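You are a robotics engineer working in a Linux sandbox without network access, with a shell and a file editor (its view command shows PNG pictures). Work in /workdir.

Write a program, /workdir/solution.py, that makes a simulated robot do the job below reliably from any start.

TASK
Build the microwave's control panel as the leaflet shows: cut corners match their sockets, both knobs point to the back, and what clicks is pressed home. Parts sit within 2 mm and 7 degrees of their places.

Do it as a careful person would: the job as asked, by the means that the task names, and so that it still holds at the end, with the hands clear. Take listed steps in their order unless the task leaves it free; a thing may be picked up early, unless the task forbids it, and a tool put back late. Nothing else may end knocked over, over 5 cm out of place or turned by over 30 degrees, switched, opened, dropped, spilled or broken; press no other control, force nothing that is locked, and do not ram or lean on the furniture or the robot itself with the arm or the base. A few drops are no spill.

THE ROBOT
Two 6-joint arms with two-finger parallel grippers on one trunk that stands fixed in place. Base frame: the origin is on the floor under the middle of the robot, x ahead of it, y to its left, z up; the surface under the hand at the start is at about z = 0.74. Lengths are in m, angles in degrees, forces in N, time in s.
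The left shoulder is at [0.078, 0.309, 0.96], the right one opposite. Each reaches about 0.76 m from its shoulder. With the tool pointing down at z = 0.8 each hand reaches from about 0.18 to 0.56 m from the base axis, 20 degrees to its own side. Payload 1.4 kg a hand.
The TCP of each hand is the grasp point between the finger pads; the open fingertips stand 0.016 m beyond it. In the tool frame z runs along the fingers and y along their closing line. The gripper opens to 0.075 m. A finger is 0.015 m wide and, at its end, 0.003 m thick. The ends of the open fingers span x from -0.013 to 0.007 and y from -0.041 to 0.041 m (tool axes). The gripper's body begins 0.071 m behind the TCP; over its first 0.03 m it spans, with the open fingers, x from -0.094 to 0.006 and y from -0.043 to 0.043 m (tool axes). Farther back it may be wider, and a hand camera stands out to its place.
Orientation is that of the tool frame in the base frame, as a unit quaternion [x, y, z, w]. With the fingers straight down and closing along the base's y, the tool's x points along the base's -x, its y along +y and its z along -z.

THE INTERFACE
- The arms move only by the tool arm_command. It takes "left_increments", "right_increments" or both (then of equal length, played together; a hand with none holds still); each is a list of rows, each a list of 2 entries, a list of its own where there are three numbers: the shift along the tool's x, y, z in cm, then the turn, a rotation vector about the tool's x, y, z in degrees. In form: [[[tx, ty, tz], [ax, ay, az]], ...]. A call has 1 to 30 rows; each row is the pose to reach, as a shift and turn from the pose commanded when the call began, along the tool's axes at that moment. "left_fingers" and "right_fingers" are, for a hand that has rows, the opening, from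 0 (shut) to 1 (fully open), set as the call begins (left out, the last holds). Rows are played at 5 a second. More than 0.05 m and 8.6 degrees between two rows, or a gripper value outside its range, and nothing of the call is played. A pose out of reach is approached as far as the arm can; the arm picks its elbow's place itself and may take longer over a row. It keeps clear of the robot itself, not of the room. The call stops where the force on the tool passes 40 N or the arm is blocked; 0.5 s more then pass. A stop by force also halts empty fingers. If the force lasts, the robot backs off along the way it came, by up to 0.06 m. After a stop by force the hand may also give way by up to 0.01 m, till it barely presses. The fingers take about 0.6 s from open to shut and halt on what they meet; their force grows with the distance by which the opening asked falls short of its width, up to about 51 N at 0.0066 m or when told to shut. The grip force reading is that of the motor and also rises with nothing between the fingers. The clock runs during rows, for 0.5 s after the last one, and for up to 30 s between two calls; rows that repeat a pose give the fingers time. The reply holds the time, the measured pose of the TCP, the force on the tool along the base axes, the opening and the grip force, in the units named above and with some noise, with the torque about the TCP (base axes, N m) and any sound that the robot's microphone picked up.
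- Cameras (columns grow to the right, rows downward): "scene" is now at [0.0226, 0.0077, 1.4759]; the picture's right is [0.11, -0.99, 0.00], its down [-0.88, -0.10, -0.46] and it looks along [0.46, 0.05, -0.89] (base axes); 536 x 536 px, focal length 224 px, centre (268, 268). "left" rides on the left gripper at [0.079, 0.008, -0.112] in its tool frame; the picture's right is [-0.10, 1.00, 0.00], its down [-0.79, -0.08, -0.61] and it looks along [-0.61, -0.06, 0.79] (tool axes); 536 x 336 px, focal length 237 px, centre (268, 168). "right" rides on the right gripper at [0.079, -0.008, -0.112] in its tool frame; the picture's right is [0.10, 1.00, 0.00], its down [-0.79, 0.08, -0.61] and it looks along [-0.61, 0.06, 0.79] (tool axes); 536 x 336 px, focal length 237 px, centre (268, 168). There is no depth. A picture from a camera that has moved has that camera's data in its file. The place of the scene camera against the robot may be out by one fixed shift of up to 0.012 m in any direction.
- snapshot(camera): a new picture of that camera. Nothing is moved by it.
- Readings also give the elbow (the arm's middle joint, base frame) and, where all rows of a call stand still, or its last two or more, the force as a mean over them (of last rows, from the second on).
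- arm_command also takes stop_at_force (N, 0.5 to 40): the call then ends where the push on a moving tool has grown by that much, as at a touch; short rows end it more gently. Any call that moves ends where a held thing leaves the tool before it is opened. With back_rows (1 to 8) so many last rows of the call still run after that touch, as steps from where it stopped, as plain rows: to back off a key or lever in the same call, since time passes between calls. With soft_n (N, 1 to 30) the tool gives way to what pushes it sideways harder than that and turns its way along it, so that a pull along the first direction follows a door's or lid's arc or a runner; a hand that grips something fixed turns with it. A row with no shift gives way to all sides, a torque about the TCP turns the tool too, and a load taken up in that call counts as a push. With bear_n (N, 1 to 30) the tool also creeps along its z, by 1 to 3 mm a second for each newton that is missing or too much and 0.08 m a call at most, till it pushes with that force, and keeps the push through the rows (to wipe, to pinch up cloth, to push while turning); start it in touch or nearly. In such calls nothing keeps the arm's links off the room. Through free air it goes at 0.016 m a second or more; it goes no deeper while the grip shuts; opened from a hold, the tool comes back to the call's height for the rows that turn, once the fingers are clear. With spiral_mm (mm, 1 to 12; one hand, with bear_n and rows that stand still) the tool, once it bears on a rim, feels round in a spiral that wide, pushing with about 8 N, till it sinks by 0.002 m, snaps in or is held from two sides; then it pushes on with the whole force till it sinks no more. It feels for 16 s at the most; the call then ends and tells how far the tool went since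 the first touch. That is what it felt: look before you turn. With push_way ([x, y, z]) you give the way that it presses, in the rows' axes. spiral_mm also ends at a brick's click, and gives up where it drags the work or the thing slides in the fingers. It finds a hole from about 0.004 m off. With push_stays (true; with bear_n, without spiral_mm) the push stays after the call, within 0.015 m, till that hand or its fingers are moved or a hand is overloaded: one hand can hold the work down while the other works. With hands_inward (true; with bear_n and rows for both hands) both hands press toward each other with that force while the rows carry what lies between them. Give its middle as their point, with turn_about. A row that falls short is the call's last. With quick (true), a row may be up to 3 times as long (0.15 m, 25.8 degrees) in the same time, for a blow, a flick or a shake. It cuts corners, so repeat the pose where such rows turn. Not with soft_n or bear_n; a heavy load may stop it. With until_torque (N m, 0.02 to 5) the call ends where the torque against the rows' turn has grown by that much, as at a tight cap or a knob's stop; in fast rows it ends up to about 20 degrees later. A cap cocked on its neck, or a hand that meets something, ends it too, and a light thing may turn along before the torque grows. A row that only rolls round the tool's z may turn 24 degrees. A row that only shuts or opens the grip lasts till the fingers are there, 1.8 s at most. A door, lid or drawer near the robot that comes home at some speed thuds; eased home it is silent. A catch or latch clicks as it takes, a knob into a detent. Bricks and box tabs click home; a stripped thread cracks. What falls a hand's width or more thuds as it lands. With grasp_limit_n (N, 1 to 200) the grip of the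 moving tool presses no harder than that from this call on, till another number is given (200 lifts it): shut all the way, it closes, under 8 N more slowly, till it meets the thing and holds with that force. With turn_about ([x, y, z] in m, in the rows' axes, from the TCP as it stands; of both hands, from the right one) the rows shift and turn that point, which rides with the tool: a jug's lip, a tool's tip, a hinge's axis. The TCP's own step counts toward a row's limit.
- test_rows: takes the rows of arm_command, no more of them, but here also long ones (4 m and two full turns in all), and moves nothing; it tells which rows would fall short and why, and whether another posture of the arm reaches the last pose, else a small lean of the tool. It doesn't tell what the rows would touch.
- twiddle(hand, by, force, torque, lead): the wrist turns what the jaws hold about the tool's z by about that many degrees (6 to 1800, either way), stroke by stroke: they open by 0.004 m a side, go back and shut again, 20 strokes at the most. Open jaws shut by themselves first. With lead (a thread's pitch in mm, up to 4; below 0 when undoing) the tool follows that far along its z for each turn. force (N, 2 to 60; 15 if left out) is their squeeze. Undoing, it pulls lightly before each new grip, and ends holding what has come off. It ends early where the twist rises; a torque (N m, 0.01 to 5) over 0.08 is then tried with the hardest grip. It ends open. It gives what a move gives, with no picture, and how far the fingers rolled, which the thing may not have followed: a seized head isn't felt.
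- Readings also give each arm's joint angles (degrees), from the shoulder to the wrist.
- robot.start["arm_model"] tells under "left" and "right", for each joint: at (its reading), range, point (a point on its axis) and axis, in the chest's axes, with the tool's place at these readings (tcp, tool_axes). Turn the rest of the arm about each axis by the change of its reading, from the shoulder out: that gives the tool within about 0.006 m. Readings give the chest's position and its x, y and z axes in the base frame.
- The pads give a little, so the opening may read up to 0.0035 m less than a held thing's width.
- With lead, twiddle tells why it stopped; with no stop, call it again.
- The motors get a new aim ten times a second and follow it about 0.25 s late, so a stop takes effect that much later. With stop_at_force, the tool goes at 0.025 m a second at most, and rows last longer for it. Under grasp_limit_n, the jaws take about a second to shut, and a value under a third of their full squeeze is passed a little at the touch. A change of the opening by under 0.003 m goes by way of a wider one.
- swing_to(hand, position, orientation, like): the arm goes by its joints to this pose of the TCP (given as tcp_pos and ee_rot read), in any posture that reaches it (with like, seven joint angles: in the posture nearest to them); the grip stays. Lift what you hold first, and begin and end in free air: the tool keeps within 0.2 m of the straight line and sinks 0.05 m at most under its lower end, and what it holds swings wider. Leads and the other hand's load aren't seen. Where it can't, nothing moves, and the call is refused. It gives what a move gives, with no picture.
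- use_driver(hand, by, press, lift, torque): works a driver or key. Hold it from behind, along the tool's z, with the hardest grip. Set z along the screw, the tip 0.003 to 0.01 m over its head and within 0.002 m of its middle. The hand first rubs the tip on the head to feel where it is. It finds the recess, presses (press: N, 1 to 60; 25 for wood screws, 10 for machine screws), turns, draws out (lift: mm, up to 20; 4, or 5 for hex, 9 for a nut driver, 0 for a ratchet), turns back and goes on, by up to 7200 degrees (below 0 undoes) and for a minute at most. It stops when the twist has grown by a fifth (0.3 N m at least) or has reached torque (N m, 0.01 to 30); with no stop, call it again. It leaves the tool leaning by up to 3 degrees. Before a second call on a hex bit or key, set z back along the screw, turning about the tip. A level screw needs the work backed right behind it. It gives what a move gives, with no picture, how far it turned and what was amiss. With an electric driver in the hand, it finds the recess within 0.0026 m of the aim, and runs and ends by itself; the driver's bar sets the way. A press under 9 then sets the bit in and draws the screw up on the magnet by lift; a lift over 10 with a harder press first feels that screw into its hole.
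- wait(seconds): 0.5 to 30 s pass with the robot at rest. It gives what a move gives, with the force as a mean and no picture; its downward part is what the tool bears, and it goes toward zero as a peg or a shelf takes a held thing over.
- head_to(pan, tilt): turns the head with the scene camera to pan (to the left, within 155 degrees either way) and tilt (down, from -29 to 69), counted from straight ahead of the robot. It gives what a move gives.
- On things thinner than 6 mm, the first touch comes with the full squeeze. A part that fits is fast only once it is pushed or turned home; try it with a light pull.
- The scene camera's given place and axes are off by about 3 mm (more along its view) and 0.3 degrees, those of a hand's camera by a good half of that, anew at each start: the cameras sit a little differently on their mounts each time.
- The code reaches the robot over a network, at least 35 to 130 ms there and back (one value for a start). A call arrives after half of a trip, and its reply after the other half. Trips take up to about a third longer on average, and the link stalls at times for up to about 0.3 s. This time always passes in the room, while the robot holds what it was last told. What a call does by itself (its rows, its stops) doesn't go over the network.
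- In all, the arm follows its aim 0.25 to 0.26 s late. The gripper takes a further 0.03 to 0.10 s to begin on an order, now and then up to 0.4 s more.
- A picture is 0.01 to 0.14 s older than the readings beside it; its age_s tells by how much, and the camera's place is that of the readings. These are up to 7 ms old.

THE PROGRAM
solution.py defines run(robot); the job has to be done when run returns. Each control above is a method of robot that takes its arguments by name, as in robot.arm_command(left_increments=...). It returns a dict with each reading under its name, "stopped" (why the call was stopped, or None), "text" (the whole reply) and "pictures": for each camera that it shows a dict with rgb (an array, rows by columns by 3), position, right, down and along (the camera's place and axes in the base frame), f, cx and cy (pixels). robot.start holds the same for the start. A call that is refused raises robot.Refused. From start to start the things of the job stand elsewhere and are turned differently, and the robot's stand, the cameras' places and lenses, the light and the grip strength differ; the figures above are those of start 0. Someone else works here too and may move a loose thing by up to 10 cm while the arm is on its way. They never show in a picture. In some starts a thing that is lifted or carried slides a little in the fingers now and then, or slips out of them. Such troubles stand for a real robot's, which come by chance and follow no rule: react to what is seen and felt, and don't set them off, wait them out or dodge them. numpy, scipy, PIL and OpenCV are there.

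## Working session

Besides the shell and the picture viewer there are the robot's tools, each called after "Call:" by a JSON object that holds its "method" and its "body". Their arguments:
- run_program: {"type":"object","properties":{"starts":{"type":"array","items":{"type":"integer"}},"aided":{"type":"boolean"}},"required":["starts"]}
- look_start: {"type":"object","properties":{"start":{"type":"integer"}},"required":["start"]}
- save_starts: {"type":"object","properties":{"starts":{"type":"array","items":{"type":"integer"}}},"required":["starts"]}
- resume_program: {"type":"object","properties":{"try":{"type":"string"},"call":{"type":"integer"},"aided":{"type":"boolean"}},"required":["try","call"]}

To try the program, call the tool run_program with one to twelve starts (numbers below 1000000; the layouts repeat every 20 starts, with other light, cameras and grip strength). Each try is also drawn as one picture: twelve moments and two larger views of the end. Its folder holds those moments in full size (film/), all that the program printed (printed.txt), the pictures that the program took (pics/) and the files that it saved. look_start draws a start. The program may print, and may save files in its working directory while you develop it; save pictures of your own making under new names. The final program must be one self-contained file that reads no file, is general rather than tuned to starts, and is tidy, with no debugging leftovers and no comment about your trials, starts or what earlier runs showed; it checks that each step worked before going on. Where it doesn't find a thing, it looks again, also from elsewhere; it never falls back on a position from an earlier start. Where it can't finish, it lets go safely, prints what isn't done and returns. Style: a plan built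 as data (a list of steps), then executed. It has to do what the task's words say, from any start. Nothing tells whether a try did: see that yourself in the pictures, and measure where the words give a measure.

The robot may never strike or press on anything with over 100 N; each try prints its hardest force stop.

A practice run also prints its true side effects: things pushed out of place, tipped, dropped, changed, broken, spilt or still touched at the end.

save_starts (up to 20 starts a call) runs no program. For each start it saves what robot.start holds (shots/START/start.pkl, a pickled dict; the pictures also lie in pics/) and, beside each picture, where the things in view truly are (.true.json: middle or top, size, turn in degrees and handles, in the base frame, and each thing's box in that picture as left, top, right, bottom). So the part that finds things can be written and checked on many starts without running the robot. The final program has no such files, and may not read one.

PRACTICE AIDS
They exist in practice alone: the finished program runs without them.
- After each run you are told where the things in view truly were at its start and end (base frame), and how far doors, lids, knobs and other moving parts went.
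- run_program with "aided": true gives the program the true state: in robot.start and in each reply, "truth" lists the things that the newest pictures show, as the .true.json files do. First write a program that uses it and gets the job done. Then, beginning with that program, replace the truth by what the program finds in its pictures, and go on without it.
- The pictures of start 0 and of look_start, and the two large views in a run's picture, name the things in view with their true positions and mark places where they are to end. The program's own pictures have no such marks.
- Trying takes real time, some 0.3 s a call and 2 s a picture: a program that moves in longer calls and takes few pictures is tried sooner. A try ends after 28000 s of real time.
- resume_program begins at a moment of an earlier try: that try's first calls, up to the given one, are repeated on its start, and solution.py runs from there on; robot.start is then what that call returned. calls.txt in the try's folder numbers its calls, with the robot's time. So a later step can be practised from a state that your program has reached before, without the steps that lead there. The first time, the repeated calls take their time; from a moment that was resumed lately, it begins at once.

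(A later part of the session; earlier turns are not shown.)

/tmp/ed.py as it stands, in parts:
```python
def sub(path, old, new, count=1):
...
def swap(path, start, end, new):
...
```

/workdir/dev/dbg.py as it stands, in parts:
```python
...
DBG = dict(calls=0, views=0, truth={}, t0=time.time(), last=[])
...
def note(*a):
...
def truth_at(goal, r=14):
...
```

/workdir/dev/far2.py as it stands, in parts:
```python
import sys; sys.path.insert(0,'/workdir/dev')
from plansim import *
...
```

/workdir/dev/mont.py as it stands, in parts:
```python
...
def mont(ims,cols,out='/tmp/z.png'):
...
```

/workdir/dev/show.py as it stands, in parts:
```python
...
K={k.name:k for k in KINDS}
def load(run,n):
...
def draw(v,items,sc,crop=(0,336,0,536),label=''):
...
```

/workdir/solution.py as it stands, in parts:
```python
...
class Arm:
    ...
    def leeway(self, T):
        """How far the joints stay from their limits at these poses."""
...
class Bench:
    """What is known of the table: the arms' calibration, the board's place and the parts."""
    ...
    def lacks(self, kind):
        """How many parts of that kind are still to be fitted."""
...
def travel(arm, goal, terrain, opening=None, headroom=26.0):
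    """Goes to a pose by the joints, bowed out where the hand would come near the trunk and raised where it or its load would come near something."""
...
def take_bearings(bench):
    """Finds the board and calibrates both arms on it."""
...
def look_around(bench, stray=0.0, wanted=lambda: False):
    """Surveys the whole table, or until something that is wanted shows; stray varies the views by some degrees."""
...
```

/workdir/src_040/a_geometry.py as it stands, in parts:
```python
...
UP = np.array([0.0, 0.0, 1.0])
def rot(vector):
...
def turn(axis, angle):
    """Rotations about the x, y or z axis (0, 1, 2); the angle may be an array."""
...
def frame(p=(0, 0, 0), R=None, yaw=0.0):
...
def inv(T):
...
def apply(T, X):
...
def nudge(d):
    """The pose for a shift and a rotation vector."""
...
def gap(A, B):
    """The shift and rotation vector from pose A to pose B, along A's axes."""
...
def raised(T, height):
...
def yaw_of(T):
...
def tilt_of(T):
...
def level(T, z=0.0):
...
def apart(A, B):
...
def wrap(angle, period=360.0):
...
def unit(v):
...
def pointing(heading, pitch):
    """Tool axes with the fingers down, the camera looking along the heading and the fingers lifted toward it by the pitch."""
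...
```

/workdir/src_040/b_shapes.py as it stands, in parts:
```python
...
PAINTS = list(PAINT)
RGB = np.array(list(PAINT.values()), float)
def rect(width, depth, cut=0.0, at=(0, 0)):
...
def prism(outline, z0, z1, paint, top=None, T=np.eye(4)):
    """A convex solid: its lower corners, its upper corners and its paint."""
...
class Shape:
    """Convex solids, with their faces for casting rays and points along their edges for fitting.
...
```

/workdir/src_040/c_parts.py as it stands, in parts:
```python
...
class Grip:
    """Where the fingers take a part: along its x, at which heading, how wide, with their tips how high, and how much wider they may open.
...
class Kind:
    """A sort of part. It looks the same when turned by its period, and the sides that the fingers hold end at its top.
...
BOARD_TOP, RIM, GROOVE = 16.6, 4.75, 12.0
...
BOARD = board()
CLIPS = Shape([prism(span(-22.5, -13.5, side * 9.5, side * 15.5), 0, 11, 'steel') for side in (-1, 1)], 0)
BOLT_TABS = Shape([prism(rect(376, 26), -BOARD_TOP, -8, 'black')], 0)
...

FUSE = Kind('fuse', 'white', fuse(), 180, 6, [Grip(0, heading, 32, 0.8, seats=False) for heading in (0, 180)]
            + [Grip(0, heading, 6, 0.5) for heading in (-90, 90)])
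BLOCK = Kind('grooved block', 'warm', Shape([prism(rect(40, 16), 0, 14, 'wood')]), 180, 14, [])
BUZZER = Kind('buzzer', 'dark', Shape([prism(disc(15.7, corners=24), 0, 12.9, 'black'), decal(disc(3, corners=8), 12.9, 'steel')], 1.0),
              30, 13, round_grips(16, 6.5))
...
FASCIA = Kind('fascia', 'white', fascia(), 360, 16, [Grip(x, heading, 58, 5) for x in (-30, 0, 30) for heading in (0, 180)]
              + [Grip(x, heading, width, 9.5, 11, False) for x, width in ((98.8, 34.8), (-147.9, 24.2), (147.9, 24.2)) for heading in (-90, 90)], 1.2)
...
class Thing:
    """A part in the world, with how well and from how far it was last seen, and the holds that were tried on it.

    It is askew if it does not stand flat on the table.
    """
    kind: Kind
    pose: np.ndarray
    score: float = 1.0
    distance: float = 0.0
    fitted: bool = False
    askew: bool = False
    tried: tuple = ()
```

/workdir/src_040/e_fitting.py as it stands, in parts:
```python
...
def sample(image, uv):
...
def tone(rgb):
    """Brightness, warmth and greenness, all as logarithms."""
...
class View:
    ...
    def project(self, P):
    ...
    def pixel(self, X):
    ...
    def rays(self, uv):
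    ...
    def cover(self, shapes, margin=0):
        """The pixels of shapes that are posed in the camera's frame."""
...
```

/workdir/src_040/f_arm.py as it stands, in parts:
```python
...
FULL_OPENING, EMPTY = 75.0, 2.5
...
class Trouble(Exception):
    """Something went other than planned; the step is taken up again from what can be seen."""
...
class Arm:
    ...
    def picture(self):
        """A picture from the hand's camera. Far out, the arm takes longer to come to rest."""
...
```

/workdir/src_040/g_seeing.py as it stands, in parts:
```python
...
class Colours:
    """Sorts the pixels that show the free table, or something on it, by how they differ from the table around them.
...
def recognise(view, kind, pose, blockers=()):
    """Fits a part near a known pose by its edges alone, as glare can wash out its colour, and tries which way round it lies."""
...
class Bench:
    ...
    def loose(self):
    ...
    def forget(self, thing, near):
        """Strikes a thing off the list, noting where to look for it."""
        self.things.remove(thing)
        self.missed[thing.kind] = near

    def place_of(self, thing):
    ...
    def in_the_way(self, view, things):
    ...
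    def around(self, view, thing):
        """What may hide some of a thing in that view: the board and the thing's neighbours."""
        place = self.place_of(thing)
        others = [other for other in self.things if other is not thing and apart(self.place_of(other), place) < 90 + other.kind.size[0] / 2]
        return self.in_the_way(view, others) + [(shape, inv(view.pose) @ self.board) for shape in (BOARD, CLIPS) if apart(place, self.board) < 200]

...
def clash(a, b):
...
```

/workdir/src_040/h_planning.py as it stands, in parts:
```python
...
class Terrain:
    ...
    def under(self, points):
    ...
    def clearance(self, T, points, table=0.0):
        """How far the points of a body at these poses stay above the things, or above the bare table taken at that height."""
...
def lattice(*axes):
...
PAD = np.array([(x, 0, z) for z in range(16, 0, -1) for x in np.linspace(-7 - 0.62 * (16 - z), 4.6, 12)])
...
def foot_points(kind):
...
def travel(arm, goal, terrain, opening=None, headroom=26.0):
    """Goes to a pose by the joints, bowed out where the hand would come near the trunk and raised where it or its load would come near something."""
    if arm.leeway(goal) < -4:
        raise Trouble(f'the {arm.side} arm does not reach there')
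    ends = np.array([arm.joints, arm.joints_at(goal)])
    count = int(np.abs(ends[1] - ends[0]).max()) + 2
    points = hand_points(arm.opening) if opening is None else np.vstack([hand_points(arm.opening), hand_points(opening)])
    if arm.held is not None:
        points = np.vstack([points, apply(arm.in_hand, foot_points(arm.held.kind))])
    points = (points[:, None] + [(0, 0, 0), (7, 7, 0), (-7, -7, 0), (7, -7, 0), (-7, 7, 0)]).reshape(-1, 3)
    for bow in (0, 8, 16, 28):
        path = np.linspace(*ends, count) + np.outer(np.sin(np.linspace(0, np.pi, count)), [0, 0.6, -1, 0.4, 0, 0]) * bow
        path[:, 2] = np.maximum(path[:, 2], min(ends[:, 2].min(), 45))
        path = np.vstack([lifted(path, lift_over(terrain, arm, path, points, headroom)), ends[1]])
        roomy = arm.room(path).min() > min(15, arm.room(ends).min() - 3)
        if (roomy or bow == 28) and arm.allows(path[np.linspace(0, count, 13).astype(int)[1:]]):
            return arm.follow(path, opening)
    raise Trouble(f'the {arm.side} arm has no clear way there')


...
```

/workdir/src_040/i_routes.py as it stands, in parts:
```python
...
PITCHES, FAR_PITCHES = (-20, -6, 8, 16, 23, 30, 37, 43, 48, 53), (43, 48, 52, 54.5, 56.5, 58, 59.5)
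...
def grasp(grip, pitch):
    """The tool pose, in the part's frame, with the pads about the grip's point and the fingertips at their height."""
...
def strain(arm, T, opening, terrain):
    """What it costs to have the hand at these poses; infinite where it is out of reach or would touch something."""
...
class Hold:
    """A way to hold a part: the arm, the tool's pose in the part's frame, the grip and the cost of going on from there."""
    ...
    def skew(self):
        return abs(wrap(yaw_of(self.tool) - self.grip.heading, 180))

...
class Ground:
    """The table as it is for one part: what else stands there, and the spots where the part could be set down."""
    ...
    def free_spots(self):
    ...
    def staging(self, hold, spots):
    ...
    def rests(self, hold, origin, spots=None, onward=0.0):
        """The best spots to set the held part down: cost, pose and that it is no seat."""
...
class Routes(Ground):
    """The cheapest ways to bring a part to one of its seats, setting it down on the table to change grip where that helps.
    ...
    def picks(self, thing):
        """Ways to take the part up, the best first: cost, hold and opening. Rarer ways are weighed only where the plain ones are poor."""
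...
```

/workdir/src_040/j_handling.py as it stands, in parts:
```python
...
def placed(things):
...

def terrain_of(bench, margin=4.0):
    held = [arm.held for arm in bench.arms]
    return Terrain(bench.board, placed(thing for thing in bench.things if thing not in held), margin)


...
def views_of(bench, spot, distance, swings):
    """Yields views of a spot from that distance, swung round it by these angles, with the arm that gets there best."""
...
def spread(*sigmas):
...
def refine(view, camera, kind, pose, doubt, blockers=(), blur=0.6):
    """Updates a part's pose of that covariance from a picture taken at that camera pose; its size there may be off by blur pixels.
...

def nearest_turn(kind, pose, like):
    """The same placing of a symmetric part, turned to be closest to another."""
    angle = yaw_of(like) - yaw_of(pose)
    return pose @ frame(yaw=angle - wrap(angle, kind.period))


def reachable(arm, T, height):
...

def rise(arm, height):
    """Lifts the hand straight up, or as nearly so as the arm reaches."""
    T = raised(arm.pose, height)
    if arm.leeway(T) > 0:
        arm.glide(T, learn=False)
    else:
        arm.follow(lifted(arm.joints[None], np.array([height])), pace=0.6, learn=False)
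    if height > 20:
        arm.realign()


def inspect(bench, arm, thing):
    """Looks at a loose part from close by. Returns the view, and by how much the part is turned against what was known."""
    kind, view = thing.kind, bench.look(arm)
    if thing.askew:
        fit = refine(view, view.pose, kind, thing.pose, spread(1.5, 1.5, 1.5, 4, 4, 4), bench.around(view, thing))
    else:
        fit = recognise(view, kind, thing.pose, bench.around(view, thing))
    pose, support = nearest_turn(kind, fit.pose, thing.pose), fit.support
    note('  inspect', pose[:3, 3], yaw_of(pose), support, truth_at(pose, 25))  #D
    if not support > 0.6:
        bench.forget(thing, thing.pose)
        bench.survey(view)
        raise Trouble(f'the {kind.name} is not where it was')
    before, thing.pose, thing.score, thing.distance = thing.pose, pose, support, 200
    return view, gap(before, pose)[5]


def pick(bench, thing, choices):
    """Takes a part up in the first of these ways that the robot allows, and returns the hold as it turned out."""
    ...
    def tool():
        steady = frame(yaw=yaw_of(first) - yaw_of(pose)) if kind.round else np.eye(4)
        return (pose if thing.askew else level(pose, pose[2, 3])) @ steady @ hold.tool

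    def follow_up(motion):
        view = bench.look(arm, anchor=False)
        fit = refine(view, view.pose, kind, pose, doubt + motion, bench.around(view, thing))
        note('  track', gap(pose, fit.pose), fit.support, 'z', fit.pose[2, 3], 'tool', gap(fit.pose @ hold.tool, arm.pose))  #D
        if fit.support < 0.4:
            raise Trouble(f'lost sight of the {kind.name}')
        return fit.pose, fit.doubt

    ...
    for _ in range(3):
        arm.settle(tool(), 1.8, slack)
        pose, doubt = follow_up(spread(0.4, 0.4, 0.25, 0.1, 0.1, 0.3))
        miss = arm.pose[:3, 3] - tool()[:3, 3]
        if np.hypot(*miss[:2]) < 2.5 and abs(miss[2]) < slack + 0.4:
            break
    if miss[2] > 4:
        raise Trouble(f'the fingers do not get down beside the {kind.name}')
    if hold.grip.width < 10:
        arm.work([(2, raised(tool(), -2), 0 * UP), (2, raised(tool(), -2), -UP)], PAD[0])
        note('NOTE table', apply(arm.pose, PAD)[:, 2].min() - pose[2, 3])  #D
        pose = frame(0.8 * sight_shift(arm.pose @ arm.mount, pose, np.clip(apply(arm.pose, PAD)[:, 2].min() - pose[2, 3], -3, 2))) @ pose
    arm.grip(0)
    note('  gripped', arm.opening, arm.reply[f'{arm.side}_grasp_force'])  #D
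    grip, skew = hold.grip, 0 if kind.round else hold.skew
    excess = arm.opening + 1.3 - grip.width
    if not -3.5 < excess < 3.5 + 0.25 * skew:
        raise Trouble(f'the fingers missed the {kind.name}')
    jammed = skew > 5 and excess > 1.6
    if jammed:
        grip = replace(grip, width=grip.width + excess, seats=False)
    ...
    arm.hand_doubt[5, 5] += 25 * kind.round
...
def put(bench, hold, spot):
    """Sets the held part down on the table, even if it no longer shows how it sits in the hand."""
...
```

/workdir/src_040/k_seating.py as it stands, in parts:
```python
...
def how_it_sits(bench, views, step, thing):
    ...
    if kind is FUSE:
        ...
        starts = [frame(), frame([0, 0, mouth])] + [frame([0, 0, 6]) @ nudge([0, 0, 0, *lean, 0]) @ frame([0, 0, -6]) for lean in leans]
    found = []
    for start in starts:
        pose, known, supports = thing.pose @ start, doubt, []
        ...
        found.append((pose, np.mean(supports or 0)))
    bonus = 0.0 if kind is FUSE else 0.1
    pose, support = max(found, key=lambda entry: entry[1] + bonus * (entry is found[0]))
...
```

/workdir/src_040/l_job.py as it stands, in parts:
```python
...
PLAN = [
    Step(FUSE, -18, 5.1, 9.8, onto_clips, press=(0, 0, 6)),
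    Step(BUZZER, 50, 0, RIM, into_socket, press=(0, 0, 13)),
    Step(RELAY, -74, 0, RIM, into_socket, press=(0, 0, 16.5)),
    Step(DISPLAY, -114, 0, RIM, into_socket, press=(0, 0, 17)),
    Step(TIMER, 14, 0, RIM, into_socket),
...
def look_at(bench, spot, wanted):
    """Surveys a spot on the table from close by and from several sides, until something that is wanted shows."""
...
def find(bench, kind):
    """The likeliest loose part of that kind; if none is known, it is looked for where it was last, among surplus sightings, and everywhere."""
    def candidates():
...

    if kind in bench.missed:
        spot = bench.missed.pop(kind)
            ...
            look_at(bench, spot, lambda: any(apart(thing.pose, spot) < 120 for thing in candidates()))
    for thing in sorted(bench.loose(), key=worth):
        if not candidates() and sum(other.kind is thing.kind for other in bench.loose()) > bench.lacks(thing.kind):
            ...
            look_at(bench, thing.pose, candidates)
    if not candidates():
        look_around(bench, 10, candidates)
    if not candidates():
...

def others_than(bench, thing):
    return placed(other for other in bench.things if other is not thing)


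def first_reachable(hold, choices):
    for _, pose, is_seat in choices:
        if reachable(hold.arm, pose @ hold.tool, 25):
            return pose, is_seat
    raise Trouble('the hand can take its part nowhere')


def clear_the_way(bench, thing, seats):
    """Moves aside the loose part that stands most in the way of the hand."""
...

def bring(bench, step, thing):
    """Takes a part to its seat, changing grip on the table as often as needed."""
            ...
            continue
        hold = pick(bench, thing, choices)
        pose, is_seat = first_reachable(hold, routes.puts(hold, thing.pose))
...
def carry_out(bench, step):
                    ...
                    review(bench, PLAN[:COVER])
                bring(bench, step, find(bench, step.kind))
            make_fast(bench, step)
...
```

View /tmp/z.png

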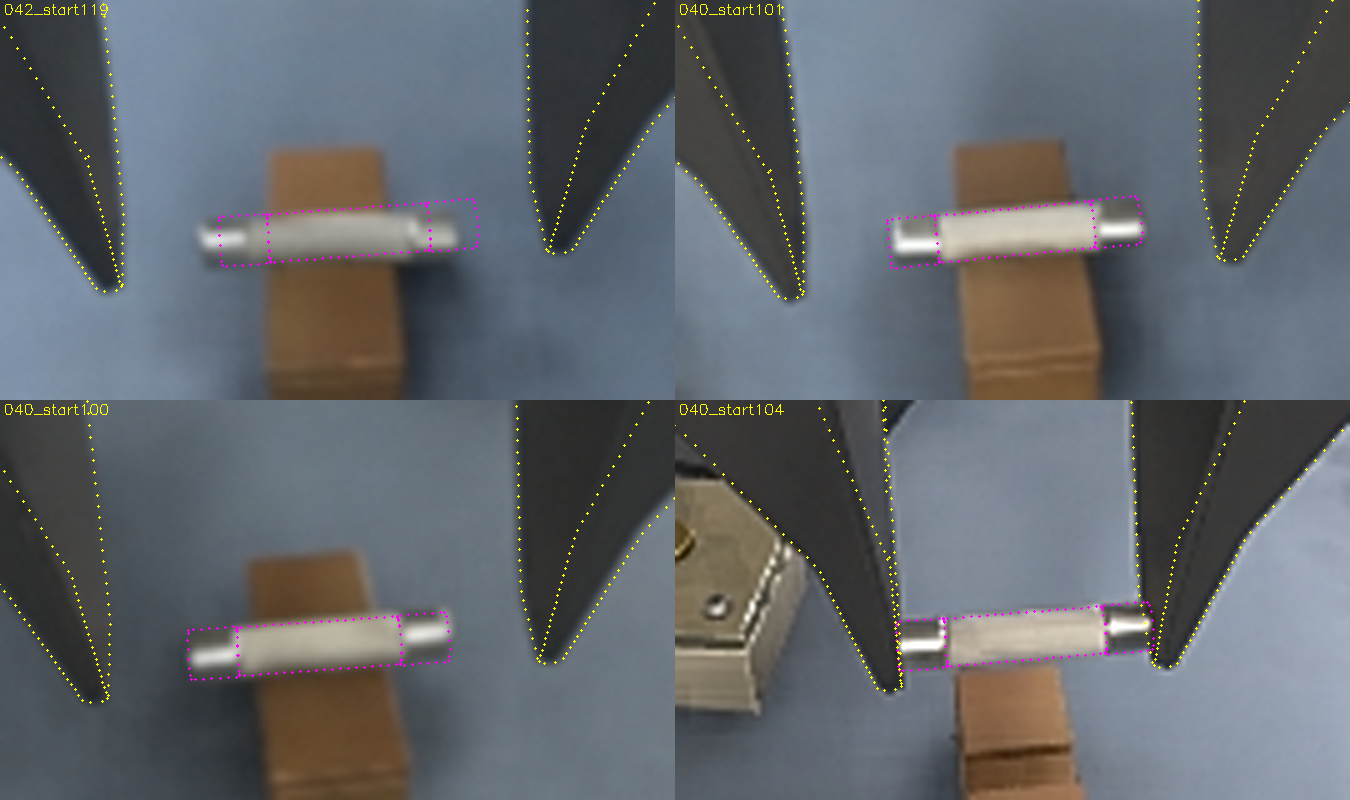

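```bash
cd /workdir; cp -r src src_041; cat > src/k_fallen.py <<'EOF'
# ---------------------------------------------------------------- finding and righting a part that has fallen

TONE_SIGMAS = np.array([0.45, 0.14, 0.12])
QUARTER_TURNS = Rotation.create_group('O').as_matrix()


class Traces:
    """What a view shows beyond the known things: for each paint and pixel, how much better that paint explains it than they do."""

    def __init__(self, bench, view, kind):
        self.view, self.kind = view, kind
        scene = [(shape, bench.board) for shape in (BOLT_TABS, BOARD, CLIPS)] + placed(thing for thing in bench.things if thing.fitted)
        solids = [(apply(T, np.vstack([low, high])), PAINTS.index(paint)) for shape, T in scene for low, high, paint in shape.solids]
        expected = np.zeros(view.rgb.shape[:2], 'u1')
        for corners, paint in sorted(solids, key=lambda solid: solid[0][:, 2].max()):
            cv2.fillConvexPoly(expected, cv2.convexHull(np.round(view.pixel(corners) * 8).astype('i4')), paint, shift=3)
        present = np.array([cv2.dilate((expected == paint).astype('u1'), np.ones((3, 3), 'u1')) > 0 for paint in range(len(PAINTS))])
        for thing in bench.loose():
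            if thing.kind is not kind and thing.score > 0.5:
                present[np.unique(thing.kind.shape.paints)] |= view.cover(bench.in_the_way(view, [thing]), 7)
        seen = Colours(view, []).open
        cast = np.median((view.tone - tone(RGB)[expected])[seen], 0) if seen.any() else 0
        likeness = 0.03 + np.exp(-0.5 * (((view.tone - cast - tone(RGB)[:, None, None]) / TONE_SIGMAS) ** 2).sum(-1))
        self.gains = np.log(likeness / (likeness * present).max(0)).clip(-1, 1.5).astype('f4') * seen
        self.image = np.dstack([view.tone, self.gains[np.unique(kind.shape.paints)].max(0)])

    def patch(self, spots):
        """How much there is of the part's paints about these points."""
        blur = 0.25 * self.kind.size.min() * self.view.focus / 220
        return sample(cv2.GaussianBlur(self.image[..., 3], (0, 0), blur), self.view.pixel(spots))

    def outline(self, poses, width):
        """For each pose, how well the part's outline, taken that wide, parts its own paints from the rest of the picture."""
        shape, view = self.kind.shape, self.view
        points, a, b = (values[::len(shape.points) // 200 + 1] for values in (shape.points, shape.face_a, shape.face_b))
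        T = inv(view.pose) @ poses
        eye = inv(T)[:, :3, 3]
        rim = (eye @ a.T > (points * a).sum(1)) != (eye @ b.T > (points * b).sum(1))
        soft = cv2.GaussianBlur(self.image, (0, 0), 0.6 * width)
        inner, outer = (sample(soft, view.project(apply(T, points + side * width * unit(a + b)))) for side in (-1, 1))
        edge = np.tanh(np.linalg.norm(inner[..., :3] - outer[..., :3], axis=2) / 0.3)
        return ((inner[..., 3] - np.maximum(outer[..., 3], 0) + 0.7 * edge) * rim).sum(1) / (rim.sum(1) + 1)

    def filling(self, pose):
        """The gain over all the pixels that the part would fill, as a share of its usual area."""
        shape, view, T = self.kind.shape, self.view, inv(self.view.pose) @ pose
        v, u = np.nonzero(view.cover([(shape, T)]))
        faces = shape.cast(T, view.rays(np.c_[u, v]))[1] if len(u) else np.zeros(0, int)
        area = self.kind.size @ np.roll(self.kind.size, 1) / 2 * (view.focus / T[2, 3]) ** 2
        return (self.gains[shape.paints[faces], v, u] * (faces >= 0)).sum() / area


def middle_of(kind):
    return np.array([0, 0, kind.size[2] / 2])


def climb(bench, traces, poses, widths):
    """Improves each of these poses by random steps that get finer. Returns them, the best first."""
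    kind = traces[0].kind
    about = frame(middle_of(kind))
    turning = np.degrees(2.6 / np.hypot(kind.size[[1, 0, 0]], kind.size[[2, 2, 1]]))
    for width in widths:
        steps = bench.rng.normal(size=(len(poses), 30, 6)) * np.r_[1, 1, 1, turning] * width * np.linspace(0, 1, 30)[:, None]
        trials = poses[:, None] @ about @ nudge(steps) @ inv(about)
        scores = sum(trace.outline(trials.reshape(-1, 4, 4), width) for trace in traces).reshape(len(poses), -1)
        poses = trials[np.arange(len(poses)), scores.argmax(1)]
    return poses[np.argsort(-scores.max(1))]


def guesses(bench, traces, near):
    """Poses at which a fallen part may rest: mostly where its paints show, and mostly upright."""
    kind, rng, count = traces[0].kind, bench.rng, 8000
    terrain = terrain_of(bench, margin=0.3)
    spots = lattice(np.arange(-130, 131, 3), np.arange(-130, 131, 3), [0]) + near[:3, 3] * [1, 1, 0]
    spots[:, 2] = terrain.under(spots) + kind.size.min() / 2
    shown = np.mean([trace.patch(spots[None])[0] for trace in traces], 0)
    chance = np.exp(5 * shown - apart(frame(spots), near) / 40)
    spots = rng.choice(spots, count, p=chance / chance.sum()) + rng.normal(size=(count, 3)) * 2
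    sides = np.where(rng.random((count, 1, 1)) < 0.5, np.eye(3), rng.choice(QUARTER_TURNS, count))
    axes = rot(rng.normal(size=(count, 3)) * rng.uniform(0, 20, (count, 1))) @ turn(2, rng.uniform(0, 360, count)) @ sides
    if kind is FASCIA:
        axes = near[:3, :3] @ rot(rng.normal(size=(count, 3)) * [12, 3, 6])
        spots = near[:3, 3] + rng.normal(size=(count, 3)) * 20
    poses = frame(spots, axes) @ frame(-middle_of(kind))
    points = kind.shape.points[::len(kind.shape.points) // 80 + 1]
    poses = raised(poses, -terrain.clearance(poses, points) - rng.uniform(0, 5, count))
    scores = sum(np.concatenate([trace.outline(some, 2.5) for some in np.array_split(poses, 8)]) for trace in traces)
    return poses[np.argsort(-scores)[:40]]


def locate(bench, views, kind, near):
    """The likeliest pose of a fallen part in these views, whichever way up it lies."""
    traces = [Traces(bench, view, kind) for view in views]
    poses = climb(bench, traces, guesses(bench, traces, near), (3, 2.5, 2, 2, 1.5, 1.5, 1.2, 1.2))
    turned = poses[0] @ frame(middle_of(kind), QUARTER_TURNS) @ frame(-middle_of(kind))
    found = []
    for pose in (*poses[:8], *climb(bench, traces, turned, (2, 2, 1.5, 1.5, 1.2, 1.2))[:16]):
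        thing = Thing(kind, pose, distance=200, askew=True)
        thing.pose, thing.score = seen_in(bench, views, thing, pose, spread(1.5, 1.5, 1.5, 6, 6, 6))
        filling = np.mean([trace.filling(thing.pose) for trace in traces])
        found.append((thing.score + 0.4 * filling + 0.04 * thing.pose[2, 2], thing))
    DBG['found'] = sorted(found, key=lambda entry: -entry[0])  #D
    return max(found, key=lambda entry: entry[0])[1]


def search(bench, kind, near):
    """Looks from three sides for a part that may have fallen about there, and takes it into the list."""
    views = list(views_of(bench, level(near, 15), 220, (0, 50, -50)))
    if not views:
        return
    thing = locate(bench, views, kind, near)
    if kind is FUSE:
        along = thing.pose[:3, 1]
        across = unit(np.cross(along, UP))
        thing.pose = frame(apply(thing.pose, middle_of(kind)), np.c_[across, along, np.cross(across, along)]) @ frame(-middle_of(kind))
    note('NOTE search', kind.name, near[:3, 3], len(views), apply(thing.pose, middle_of(kind)), tilt_of(thing.pose), yaw_of(thing.pose), thing.score, truth_at(thing.pose, 30))  #D
    if thing.score > 0.55:
        if tilt_of(thing.pose) < 8 and thing.pose[2, 3] < 4:
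            thing.pose, thing.askew = level(thing.pose), False
        bench.things = [other for other in bench.things if other.fitted or other.kind is BLOCK or not clash(other, thing)
                        or other.kind is not kind and other.score > 0.6] + [thing]


def releases(tool):
    """Ways to let go of a part that is held any way round, the best first: cost, the hand's pitch and the quarter turns left to go.

    The wrist turns it as near upright as it can, and it drops the rest of the way.
    """
    pitch = np.degrees(np.arctan2(-tool[2, 0], -tool[2, 2]))
    ways = [(pitch - 90 * quarters - given, given, quarters) for given in PITCHES for quarters in range(-2, 3)]
    return sorted((2.5 * abs(quarters) + (lean / 20) ** 2 + ((given - 19) / 42) ** 2, given, quarters)
                  for lean, given, quarters in ways if abs(lean) < 31)


def fallen_picks(bench, thing, terrain):
    """Ways to take up a part that leans or lies on its side, about a closing line that is nearly level."""
    kind, found = thing.kind, []
    for grip in kind.grips:
        closing = thing.pose[:3, :3] @ turn(2, grip.heading)[:, 1]
        ahead = unit(np.cross(closing, UP))
        waist = frame(apply(thing.pose, [grip.x, 0, (grip.tip + kind.top) / 2]), np.c_[ahead, closing, np.cross(ahead, closing)])
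        for depth, price in ((6, 0), (4, 0.1), (2, 0.5), (0, 1.2)) if abs(closing[2]) < 0.55 else ():
            tools = waist @ np.array([grasp(Grip(0, 0, grip.width, -depth), pitch) for pitch in PITCHES])
            tools = tools[apply(tools, PAD)[..., 2].min(1) > 0]
            for arm in bench.arms if len(tools) else ():
                for room in (16, 10, 6):
                    opening = min(grip.width + room, FULL_OPENING)
                    for tool, cost in zip(inv(thing.pose) @ tools, strain(arm, tools, opening, terrain)):
                        hold = Hold(arm, tool, replace(grip, seats=False))
                        cost += price + 6 / room + 3 * abs(closing[2]) + releases(tool)[0][0] + sum(map(hold.likeness, thing.tried))
                        found.append((cost, hold, opening))
    return sorted((entry for entry in found if np.isfinite(entry[0])), key=lambda entry: entry[0])


def stand_up(bench, thing):
    """Takes a fallen part to a free spot of the table and sets it on its foot, or else on a side from which it can be righted next."""
    kind = thing.kind
    ground = Ground(bench, kind, others_than(bench, thing))
    hold = pick(bench, thing, fallen_picks(bench, thing, ground.sockets))
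    spots = (ground.free_spots()[:, None] @ frame(yaw=np.arange(0, 360, kind.period))).reshape(-1, 4, 4)
    choices = []
    for price, pitch, quarters in releases(hold.tool)[:4]:
        lean = frame(R=pointing(0, pitch) @ hold.tool[:3, :3].T) @ frame(-middle_of(kind))
        lean = raised(lean, -apply(lean, kind.shape.corners)[:, 2].min())
        righting = Hold(hold.arm, grasp(Grip(0, 0, 0, 4), -20 if quarters > 0 else 48), hold.grip)
        onward = price + (ground.staging(righting, spots) if quarters else 0)
        choices += [(cost, spot @ lean, False) for cost, spot, _ in ground.rests(replace(hold, tool=lean @ hold.tool), thing.pose, spots, onward)]
    spot = first_reachable(hold, sorted(choices, key=lambda entry: entry[0]))[0]
    note('NOTE stand up', tilt_of(thing.pose), tilt_of(spot))  #D
    put(bench, hold, spot)
    if tilt_of(spot) > 12:
        bench.forget(thing, spot)


EOF
python3 - <<'EOF'
import sys; sys.path.insert(0,'/workdir/dev')
from ed import *
# fuse on its block
sub('c_parts.py',"[Grip(0, heading, 32, 0.8, seats=False)","[Grip(0, heading, 32, -0.8, seats=False)")
sub('c_parts.py',"BUZZER = Kind(","CRADLED = replace(FUSE, shape=Shape(FUSE.shape.solids + [prism(rect(40, 16), -GROOVE, 14 - GROOVE, 'wood')], 1.0))\nBUZZER = Kind(")
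sub('c_parts.py',"""    tried: tuple = ()
""","""    tried: tuple = ()

    @property
    def looks(self):
        \"\"\"The kind that is fitted to pictures of it: the fuse is so plain that its block is taken with it.\"\"\"
        return CRADLED if self.kind is FUSE and not self.askew and self.pose[2, 3] > GROOVE / 2 else self.kind
""")
sub('g_seeing.py',"others = [other for other in self.things if other is not thing and apart(self.place_of(other), place) < 90 + other.kind.size[0] / 2]",
 "others = [other for other in self.things if other is not thing and other.kind is not BLOCK\n                  and apart(self.place_of(other), place) < 90 + other.kind.size[0] / 2]")
sub('j_handling.py',"fit = recognise(view, kind, thing.pose, bench.around(view, thing))","fit = recognise(view, thing.looks, thing.pose, bench.around(view, thing))")
sub('j_handling.py',"fit = refine(view, view.pose, kind, pose, doubt + motion, bench.around(view, thing))","fit = refine(view, view.pose, thing.looks, pose, doubt + motion, bench.around(view, thing))")
sub('j_handling.py',"    angle = yaw_of(like) - yaw_of(pose)\n","    angle = gap(pose, like)[5]\n")
sub('j_handling.py',"steady = frame(yaw=yaw_of(first) - yaw_of(pose)) if kind.round else np.eye(4)","steady = frame(yaw=gap(pose, first)[5] * kind.round)")
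sub('j_handling.py',"    if hold.grip.width < 10:\n","    if hold.grip.width < 10 and not thing.askew:\n")
sub('j_handling.py',"""3.5 + 0.25 * skew:
        raise""","""3.5 + 0.25 * skew:
        bench.forget(thing, thing.pose)
        raise""")
sub('i_routes.py',"return abs(wrap(yaw_of(self.tool) - self.grip.heading, 180))","return abs(wrap(yaw_of(self.tool @ frame(yaw=90)) + 90 - self.grip.heading, 180))")
sub('h_planning.py',"""        points = np.vstack([points, apply(arm.in_hand, foot_points(arm.held.kind))])""",
"""        foot = foot_points(arm.held.kind)
        points = np.vstack([points, apply(arm.in_hand, foot), apply(arm.in_hand, foot + arm.held.kind.size[2] * UP)])""")
# shared helpers
sub('l_job.py','''def others_than(bench, thing):
    return placed(other for other in bench.things if other is not thing)


def first_reachable(hold, choices):
    for _, pose, is_seat in choices:
        if reachable(hold.arm, pose @ hold.tool, 25):
            return pose, is_seat
    raise Trouble('the hand can take its part nowhere')


''','')
sub('j_handling.py','def terrain_of(','''def others_than(bench, thing):
    return placed(other for other in bench.things if other is not thing)


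def terrain_of(''')
sub('j_handling.py','def rise(arm, height):','''def first_reachable(hold, choices):
    for _, pose, is_seat in choices:
        if reachable(hold.arm, pose @ hold.tool, 25):
            return pose, is_seat
    raise Trouble('the hand can take its part nowhere')


def rise(arm, height):''')
sub('j_handling.py','def nearest_turn(','''def seen_in(bench, views, thing, pose, doubt):
    """A part's pose as these views have it, going by this guess, and the mean support."""
    supports = []
    for view in views:
        fit = refine(view, view.pose, thing.kind, pose, doubt, bench.around(view, thing), 2.5)
        pose, doubt = fit.pose, fit.doubt
        supports += [] if np.isnan(fit.support) else [fit.support]
    return pose, np.mean(supports or 0)


def nearest_turn(''')
swap('k_seating.py',"    found = []\n    for start in starts:","    bonus = 0.0","    found = [seen_in(bench, views, thing, thing.pose @ start, doubt) for start in starts]\n")
# remember what was lost
sub('g_seeing.py',"self.missed[thing.kind] = near","self.missed[thing.kind] = replace(thing, pose=near)")
swap('l_job.py',"    if kind in bench.missed:","    for thing in sorted(bench.loose(), key=worth):","""    lost = bench.missed.pop(kind, None)
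    if lost is not None and lost.distance <= 200:
        search(bench, kind, lost.pose)
    if lost is not None and not any(apart(thing.pose, lost.pose) < 140 and thing.score > 0.55 for thing in candidates()):
        look_at(bench, lost.pose, lambda: any(apart(thing.pose, lost.pose) < 140 for thing in candidates()))
""")
sub('l_job.py',"""    if not candidates():
        raise Trouble(f'the {kind.name} is nowhere""","""    for x in (0, -110, 110):
        if not candidates():
            search(bench, kind, bench.board @ frame([x, 0, 0]))
    if not candidates():
        raise Trouble(f'the {kind.name} is nowhere""")
swap('l_job.py',"def bring(","        hold = pick(bench, thing, choices)",'''def bring(bench, step):
    """Takes a part to its seat, righting it and changing grip on the table as often as needed."""
    seats, thing = step.seats(bench.board), None
    for _ in range(6):
        thing = thing if thing in bench.things else find(bench, step.kind)
        routes = Routes(bench, step.kind, others_than(bench, thing), seats)
        choices = routes.picks(thing) if tilt_of(thing.pose) < 20 else []
        if not choices:
            stand_up(bench, thing) if thing.askew else clear_the_way(bench, thing, seats)
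            continue
''')
sub('l_job.py',"bring(bench, step, find(bench, step.kind))","bring(bench, step)")
EOF
cat dev/ed.py; sed -n '/^def how_it_sits/,$p' src/k_seating.py; sed -n '/^def find/,/^def clear/p' src/l_job.py
```

```text
def sub(path, old, new, count=1):
    path='/workdir/src/'+path
    s=open(path).read()
    assert old in s, (path, old[:70])
    open(path,'w').write(s.replace(old,new,count))
def swap(path, start, end, new):
    path='/workdir/src/'+path
    s=open(path).read(); a=s.index(start); b=s.index(end,a+1) if end else len(s)
    open(path,'w').write(s[:a]+new+s[b:])
def how_it_sits(bench, views, step, thing):
    """The pose of a part that has been let go in its seat, and the fit's support. It may lean, or lie on the seat's mouth."""
    kind, mouth = thing.kind, step.entry - step.foot
    if kind is FUSE:
        doubt, starts = spread(0.3, 2, 0.5, 3, 0.1, 1), [frame([0, y, z]) for y in (0, -3, 3) for z in (0, mouth)]
    else:
        leans = [(angle * x, angle * y) for angle in (9, 18, 30) for x, y in ((1, 0), (0, 1), (-1, 0), (0, -1)) if kind is not FASCIA]
        doubt = spread(0.7, 0.7, 1.5, 3, 3, 2)
        starts = [frame(), frame([0, 0, mouth])] + [frame([0, 0, 6]) @ nudge([0, 0, 0, *lean, 0]) @ frame([0, 0, -6]) for lean in leans]
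    found = [seen_in(bench, views, thing, thing.pose @ start, doubt) for start in starts]
    bonus = 0.0 if kind is FUSE else 0.1
    pose, support = max(found, key=lambda entry: entry[1] + bonus * (entry is found[0]))
    note('  AFTER', kind.name, len(views), gap(thing.pose, pose), support, found[0][1], truth_at(thing.pose))  #D
    return pose, support


def find(bench, kind):
    """The likeliest loose part of that kind; if none is known, it is looked for where it was last, among surplus sightings, and everywhere."""
    def candidates():
        return [thing for thing in bench.loose() if thing.kind is kind]

    lost = bench.missed.pop(kind, None)
    if lost is not None and lost.distance <= 200:
        search(bench, kind, lost.pose)
    if lost is not None and not any(apart(thing.pose, lost.pose) < 140 and thing.score > 0.55 for thing in candidates()):
        look_at(bench, lost.pose, lambda: any(apart(thing.pose, lost.pose) < 140 for thing in candidates()))
    for thing in sorted(bench.loose(), key=worth):
        if not candidates() and sum(other.kind is thing.kind for other in bench.loose()) > bench.lacks(thing.kind):
            thing.score = min(thing.score, 0.3)
            look_at(bench, thing.pose, candidates)
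    if not candidates():
        look_around(bench, 10, candidates)
    for x in (0, -110, 110):
        if not candidates():
            search(bench, kind, bench.board @ frame([x, 0, 0]))
    if not candidates():
        raise Trouble(f'the {kind.name} is nowhere to be seen')
    return max(candidates(), key=worth)


def clear_the_way(bench, thing, seats):
```

```bash
cd /workdir; python3 - <<'EOF'
import sys; sys.path.insert(0,'/workdir/dev')
from ed import *
swap('l_job.py',"    lost = bench.missed.pop(kind, None)","    for thing in sorted(bench.loose(), key=worth):","""    def enough():
        return sum(thing.score > 0.6 for thing in candidates()) >= bench.lacks(kind)

    lost = bench.missed.pop(kind, None)
    if lost is not None and (lost.tried or not enough()) and not search(bench, kind, lost.pose) and not enough():
        look_at(bench, lost.pose, enough)
""")
sub('k_fallen.py','''and takes it into the list."""''','''takes it into the list and tells whether it showed."""''')
sub('k_fallen.py',"    if not views:\n        return\n","    if not views:\n        return False\n")
sub('k_fallen.py',"other.score > 0.6] + [thing]\n","other.score > 0.6] + [thing]\n    return thing.score > 0.55\n")
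EOF
cat > dev/x_drop.py <<'EOF'


DBG['budget'] = 2200
real_seat, dropped = seat, set()
luck = np.random.default_rng()
def seat(bench, hold, step, goal):
    if step in dropped or luck.random() > CHANCE:
        dropped.add(step)
        return real_seat(bench, hold, step, goal)
    dropped.add(step)
    arm = hold.arm
    for _ in range(30):
        where = bench.board @ frame([luck.uniform(-45, 45), luck.uniform(-42, 22), 0]) @ inv(bench.board) @ goal @ frame(yaw=luck.uniform(-25, 25) * (1 if step.kind is not FASCIA else 0.2))
        where = raised(where, luck.uniform(14, 30) - terrain_of(bench).clearance(where, foot_points(step.kind)))
        if arm.leeway(where @ inv(arm.in_hand)) > 3: break
    travel(arm, where @ inv(arm.in_hand), terrain_of(bench))
    note('NOTE DROP', step.kind.name, gap(bench.board, where))
    arm.grip(min(75, arm.opening + 14))
    lost = arm.pose @ arm.in_hand
    rise(arm, 40)
    arm.grip(0)
    bench.forget(arm.held, frame([*luck.normal(size=2) * 10, 0]) @ lost); arm.held = None
    raise Trouble('dropped on purpose')
CHANCE = 0.6
def run(robot):
    bench = Bench(robot)
    global print
    real, print = print, lambda *a: note('PRINT', *a)
    try:
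        take_bearings(bench)
        look_around(bench)
        for step in PLAN:
            try: carry_out(bench, step)
            except Trouble as t: real('FAILED ' + step.kind.name); note('NOTE FAILED', step.kind.name)
    except Exception as e:
        import traceback
        note('CRASH', traceback.format_exc())
        real('CRASH ' + repr(e)[:100])
EOF
./build.sh dev/x_drop.py
cat > dev/loc.py <<'EOF'
"""loc.py RUN v0 n kind x y : run locate offline on saved views"""
import sys,time; sys.path[:0]=['/workdir','/workdir/dev']
from show import *
import solution
solution.note=lambda *a:None
def bench_from(d,kind):
    b=object.__new__(Bench); b.arms=[]; b.board=d['board']; b.rng=np.random.default_rng(0); b.missed={}
    b.things=[Thing(K[k],T,0.8,300,f) for k,T,f in d['things']]
    return b
if __name__=='__main__':
    run,v0,n,kind=sys.argv[1],int(sys.argv[2]),int(sys.argv[3]),K[sys.argv[4]]
    views,ds=zip(*[load(run,v0+i) for i in range(n)])
    b=bench_from(ds[0],kind); b.things=[t for t in b.things if t.kind is not kind]
    t0=time.time(); th=locate(b,views,kind,frame([float(sys.argv[5]),float(sys.argv[6]),30])); print(time.time()-t0)
    for s,t in DBG['found'][:6]: print(round(s,2),round(t.score,2),apply(t.pose,middle_of(kind)),round(tilt_of(t.pose)),round(yaw_of(t.pose)))
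    mont([draw(v,[(kind.shape,th.pose,(255,0,255))],1) for v in views],3)
EOF
grep -n "AFTER" runs/040_start101/log.txt | sed -n 5,9p | cut -c1-220
```

```text
341:c419 v109   AFTER selector 1 [0.00 0.38 -0.09 1.73 1.88 0.65] 0.78 0.78 [[lector [505.00 124.00 774.00] [756.00 791.00] -90.00 0]]
454:c518 v134   AFTER door plunger 1 [-0.35 0.22 1.15 1.04 1.10 0.56] 0.80 0.80 [[lunger [505.00 -46.00 772.00] [756.00 787.00] 90.00 0]]
505:c574 v149   AFTER start keycap 1 [-0.12 -0.31 0.70 -0.29 1.83 -0.26] 0.80 0.80 [[keycap [505.00 -18.00 777.00] [766.00 788.00] -90.00 0] [switch [505.00 -18.00 764.00] [756.00 773.00] 90.00 0]]
564:c636 v165   AFTER stop keycap 1 [-0.18 -0.35 0.99 0.05 2.21 -0.98] 0.84 0.84 [[keycap [505.00 6.00 777.00] [766.00 788.00] -90.00 0] [keycap [505.00 -18.00 777.00] [766.00 788.00] -90.00 0] [switch [505.00 6.00 764.0
568:c645 v167   AFTER timer 2 [-0.05 -0.17 0.61 0.32 0.01 -0.06] 0.81 0.81 [[ timer [505.00 66.00 774.00] [756.00 791.00] -90.00 0]]
```

```bash
cd /workdir; export OMP_NUM_THREADS=1; python3 dev/loc.py 040_start101 166 2 timer 520 90; python3 dev/loc.py 040_start101 166 2 buzzer 520 60;  python3 dev/loc.py 040_start101 166 2 "start keycap" 520 10; python3 dev/loc.py 040_start101 166 2 "small knob" 520 60 | head -3; python3 dev/loc.py 040_start101 166 2 fuse 520 60
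```

```text
2.7235450744628906
1.13 0.78 [501.38  55.05  33.12] 3 -91
1.12 0.77 [501.35  55.05  32.96] 3 -91
1.11 0.75 [501.99  54.76  35.17] 4 -90
1.05 0.7 [501.24  54.68  35.69] 4 89
1.05 0.7 [501.36  54.65  35.66] 4 179
1.05 0.7 [501.26  54.71  35.71] 4 89
2.115473985671997
1.11 0.68 [500.3   18.72  26.81] 16 123
1.09 0.68 [500.42  18.73  26.36] 18 -104
1.09 0.69 [500.4   18.7   26.17] 21 -130
1.09 0.75 [500.42  17.84  25.5 ] 85 14
1.09 0.71 [500.16  17.77  26.17] 67 -158
1.09 0.68 [500.6   18.93  26.13] 23 134
2.012460708618164
0.74 0.61 [496.32 -30.95  33.83] 68 73
0.72 0.61 [497.29 -28.72  33.4 ] 85 -177
0.71 0.6 [499.19 -30.05  32.52] 85 149
0.7 0.57 [495.63 -31.12  34.21] 69 -110
0.69 0.59 [496.94 -28.03  36.26] 89 -26
0.69 0.59 [495.88 -27.36  33.76] 90 -31
1.9652338027954102
0.61 0.62 [488.96 137.15  32.9 ] 62 30
0.49 0.59 [484.54 160.39  35.06] 92 113
2.225355625152588
0.83 0.61 [498.53  97.72  18.37] 12 92
0.8 0.69 [497.76  85.66  31.25] 56 -77
0.77 0.66 [487.5  128.57  16.9 ] 148 -10
0.76 0.62 [495.94  85.23  30.14] 41 120
0.74 0.54 [482.11  51.44  31.69] 3 2
0.72 0.69 [489.61  82.37  34.84] 59 -154
```

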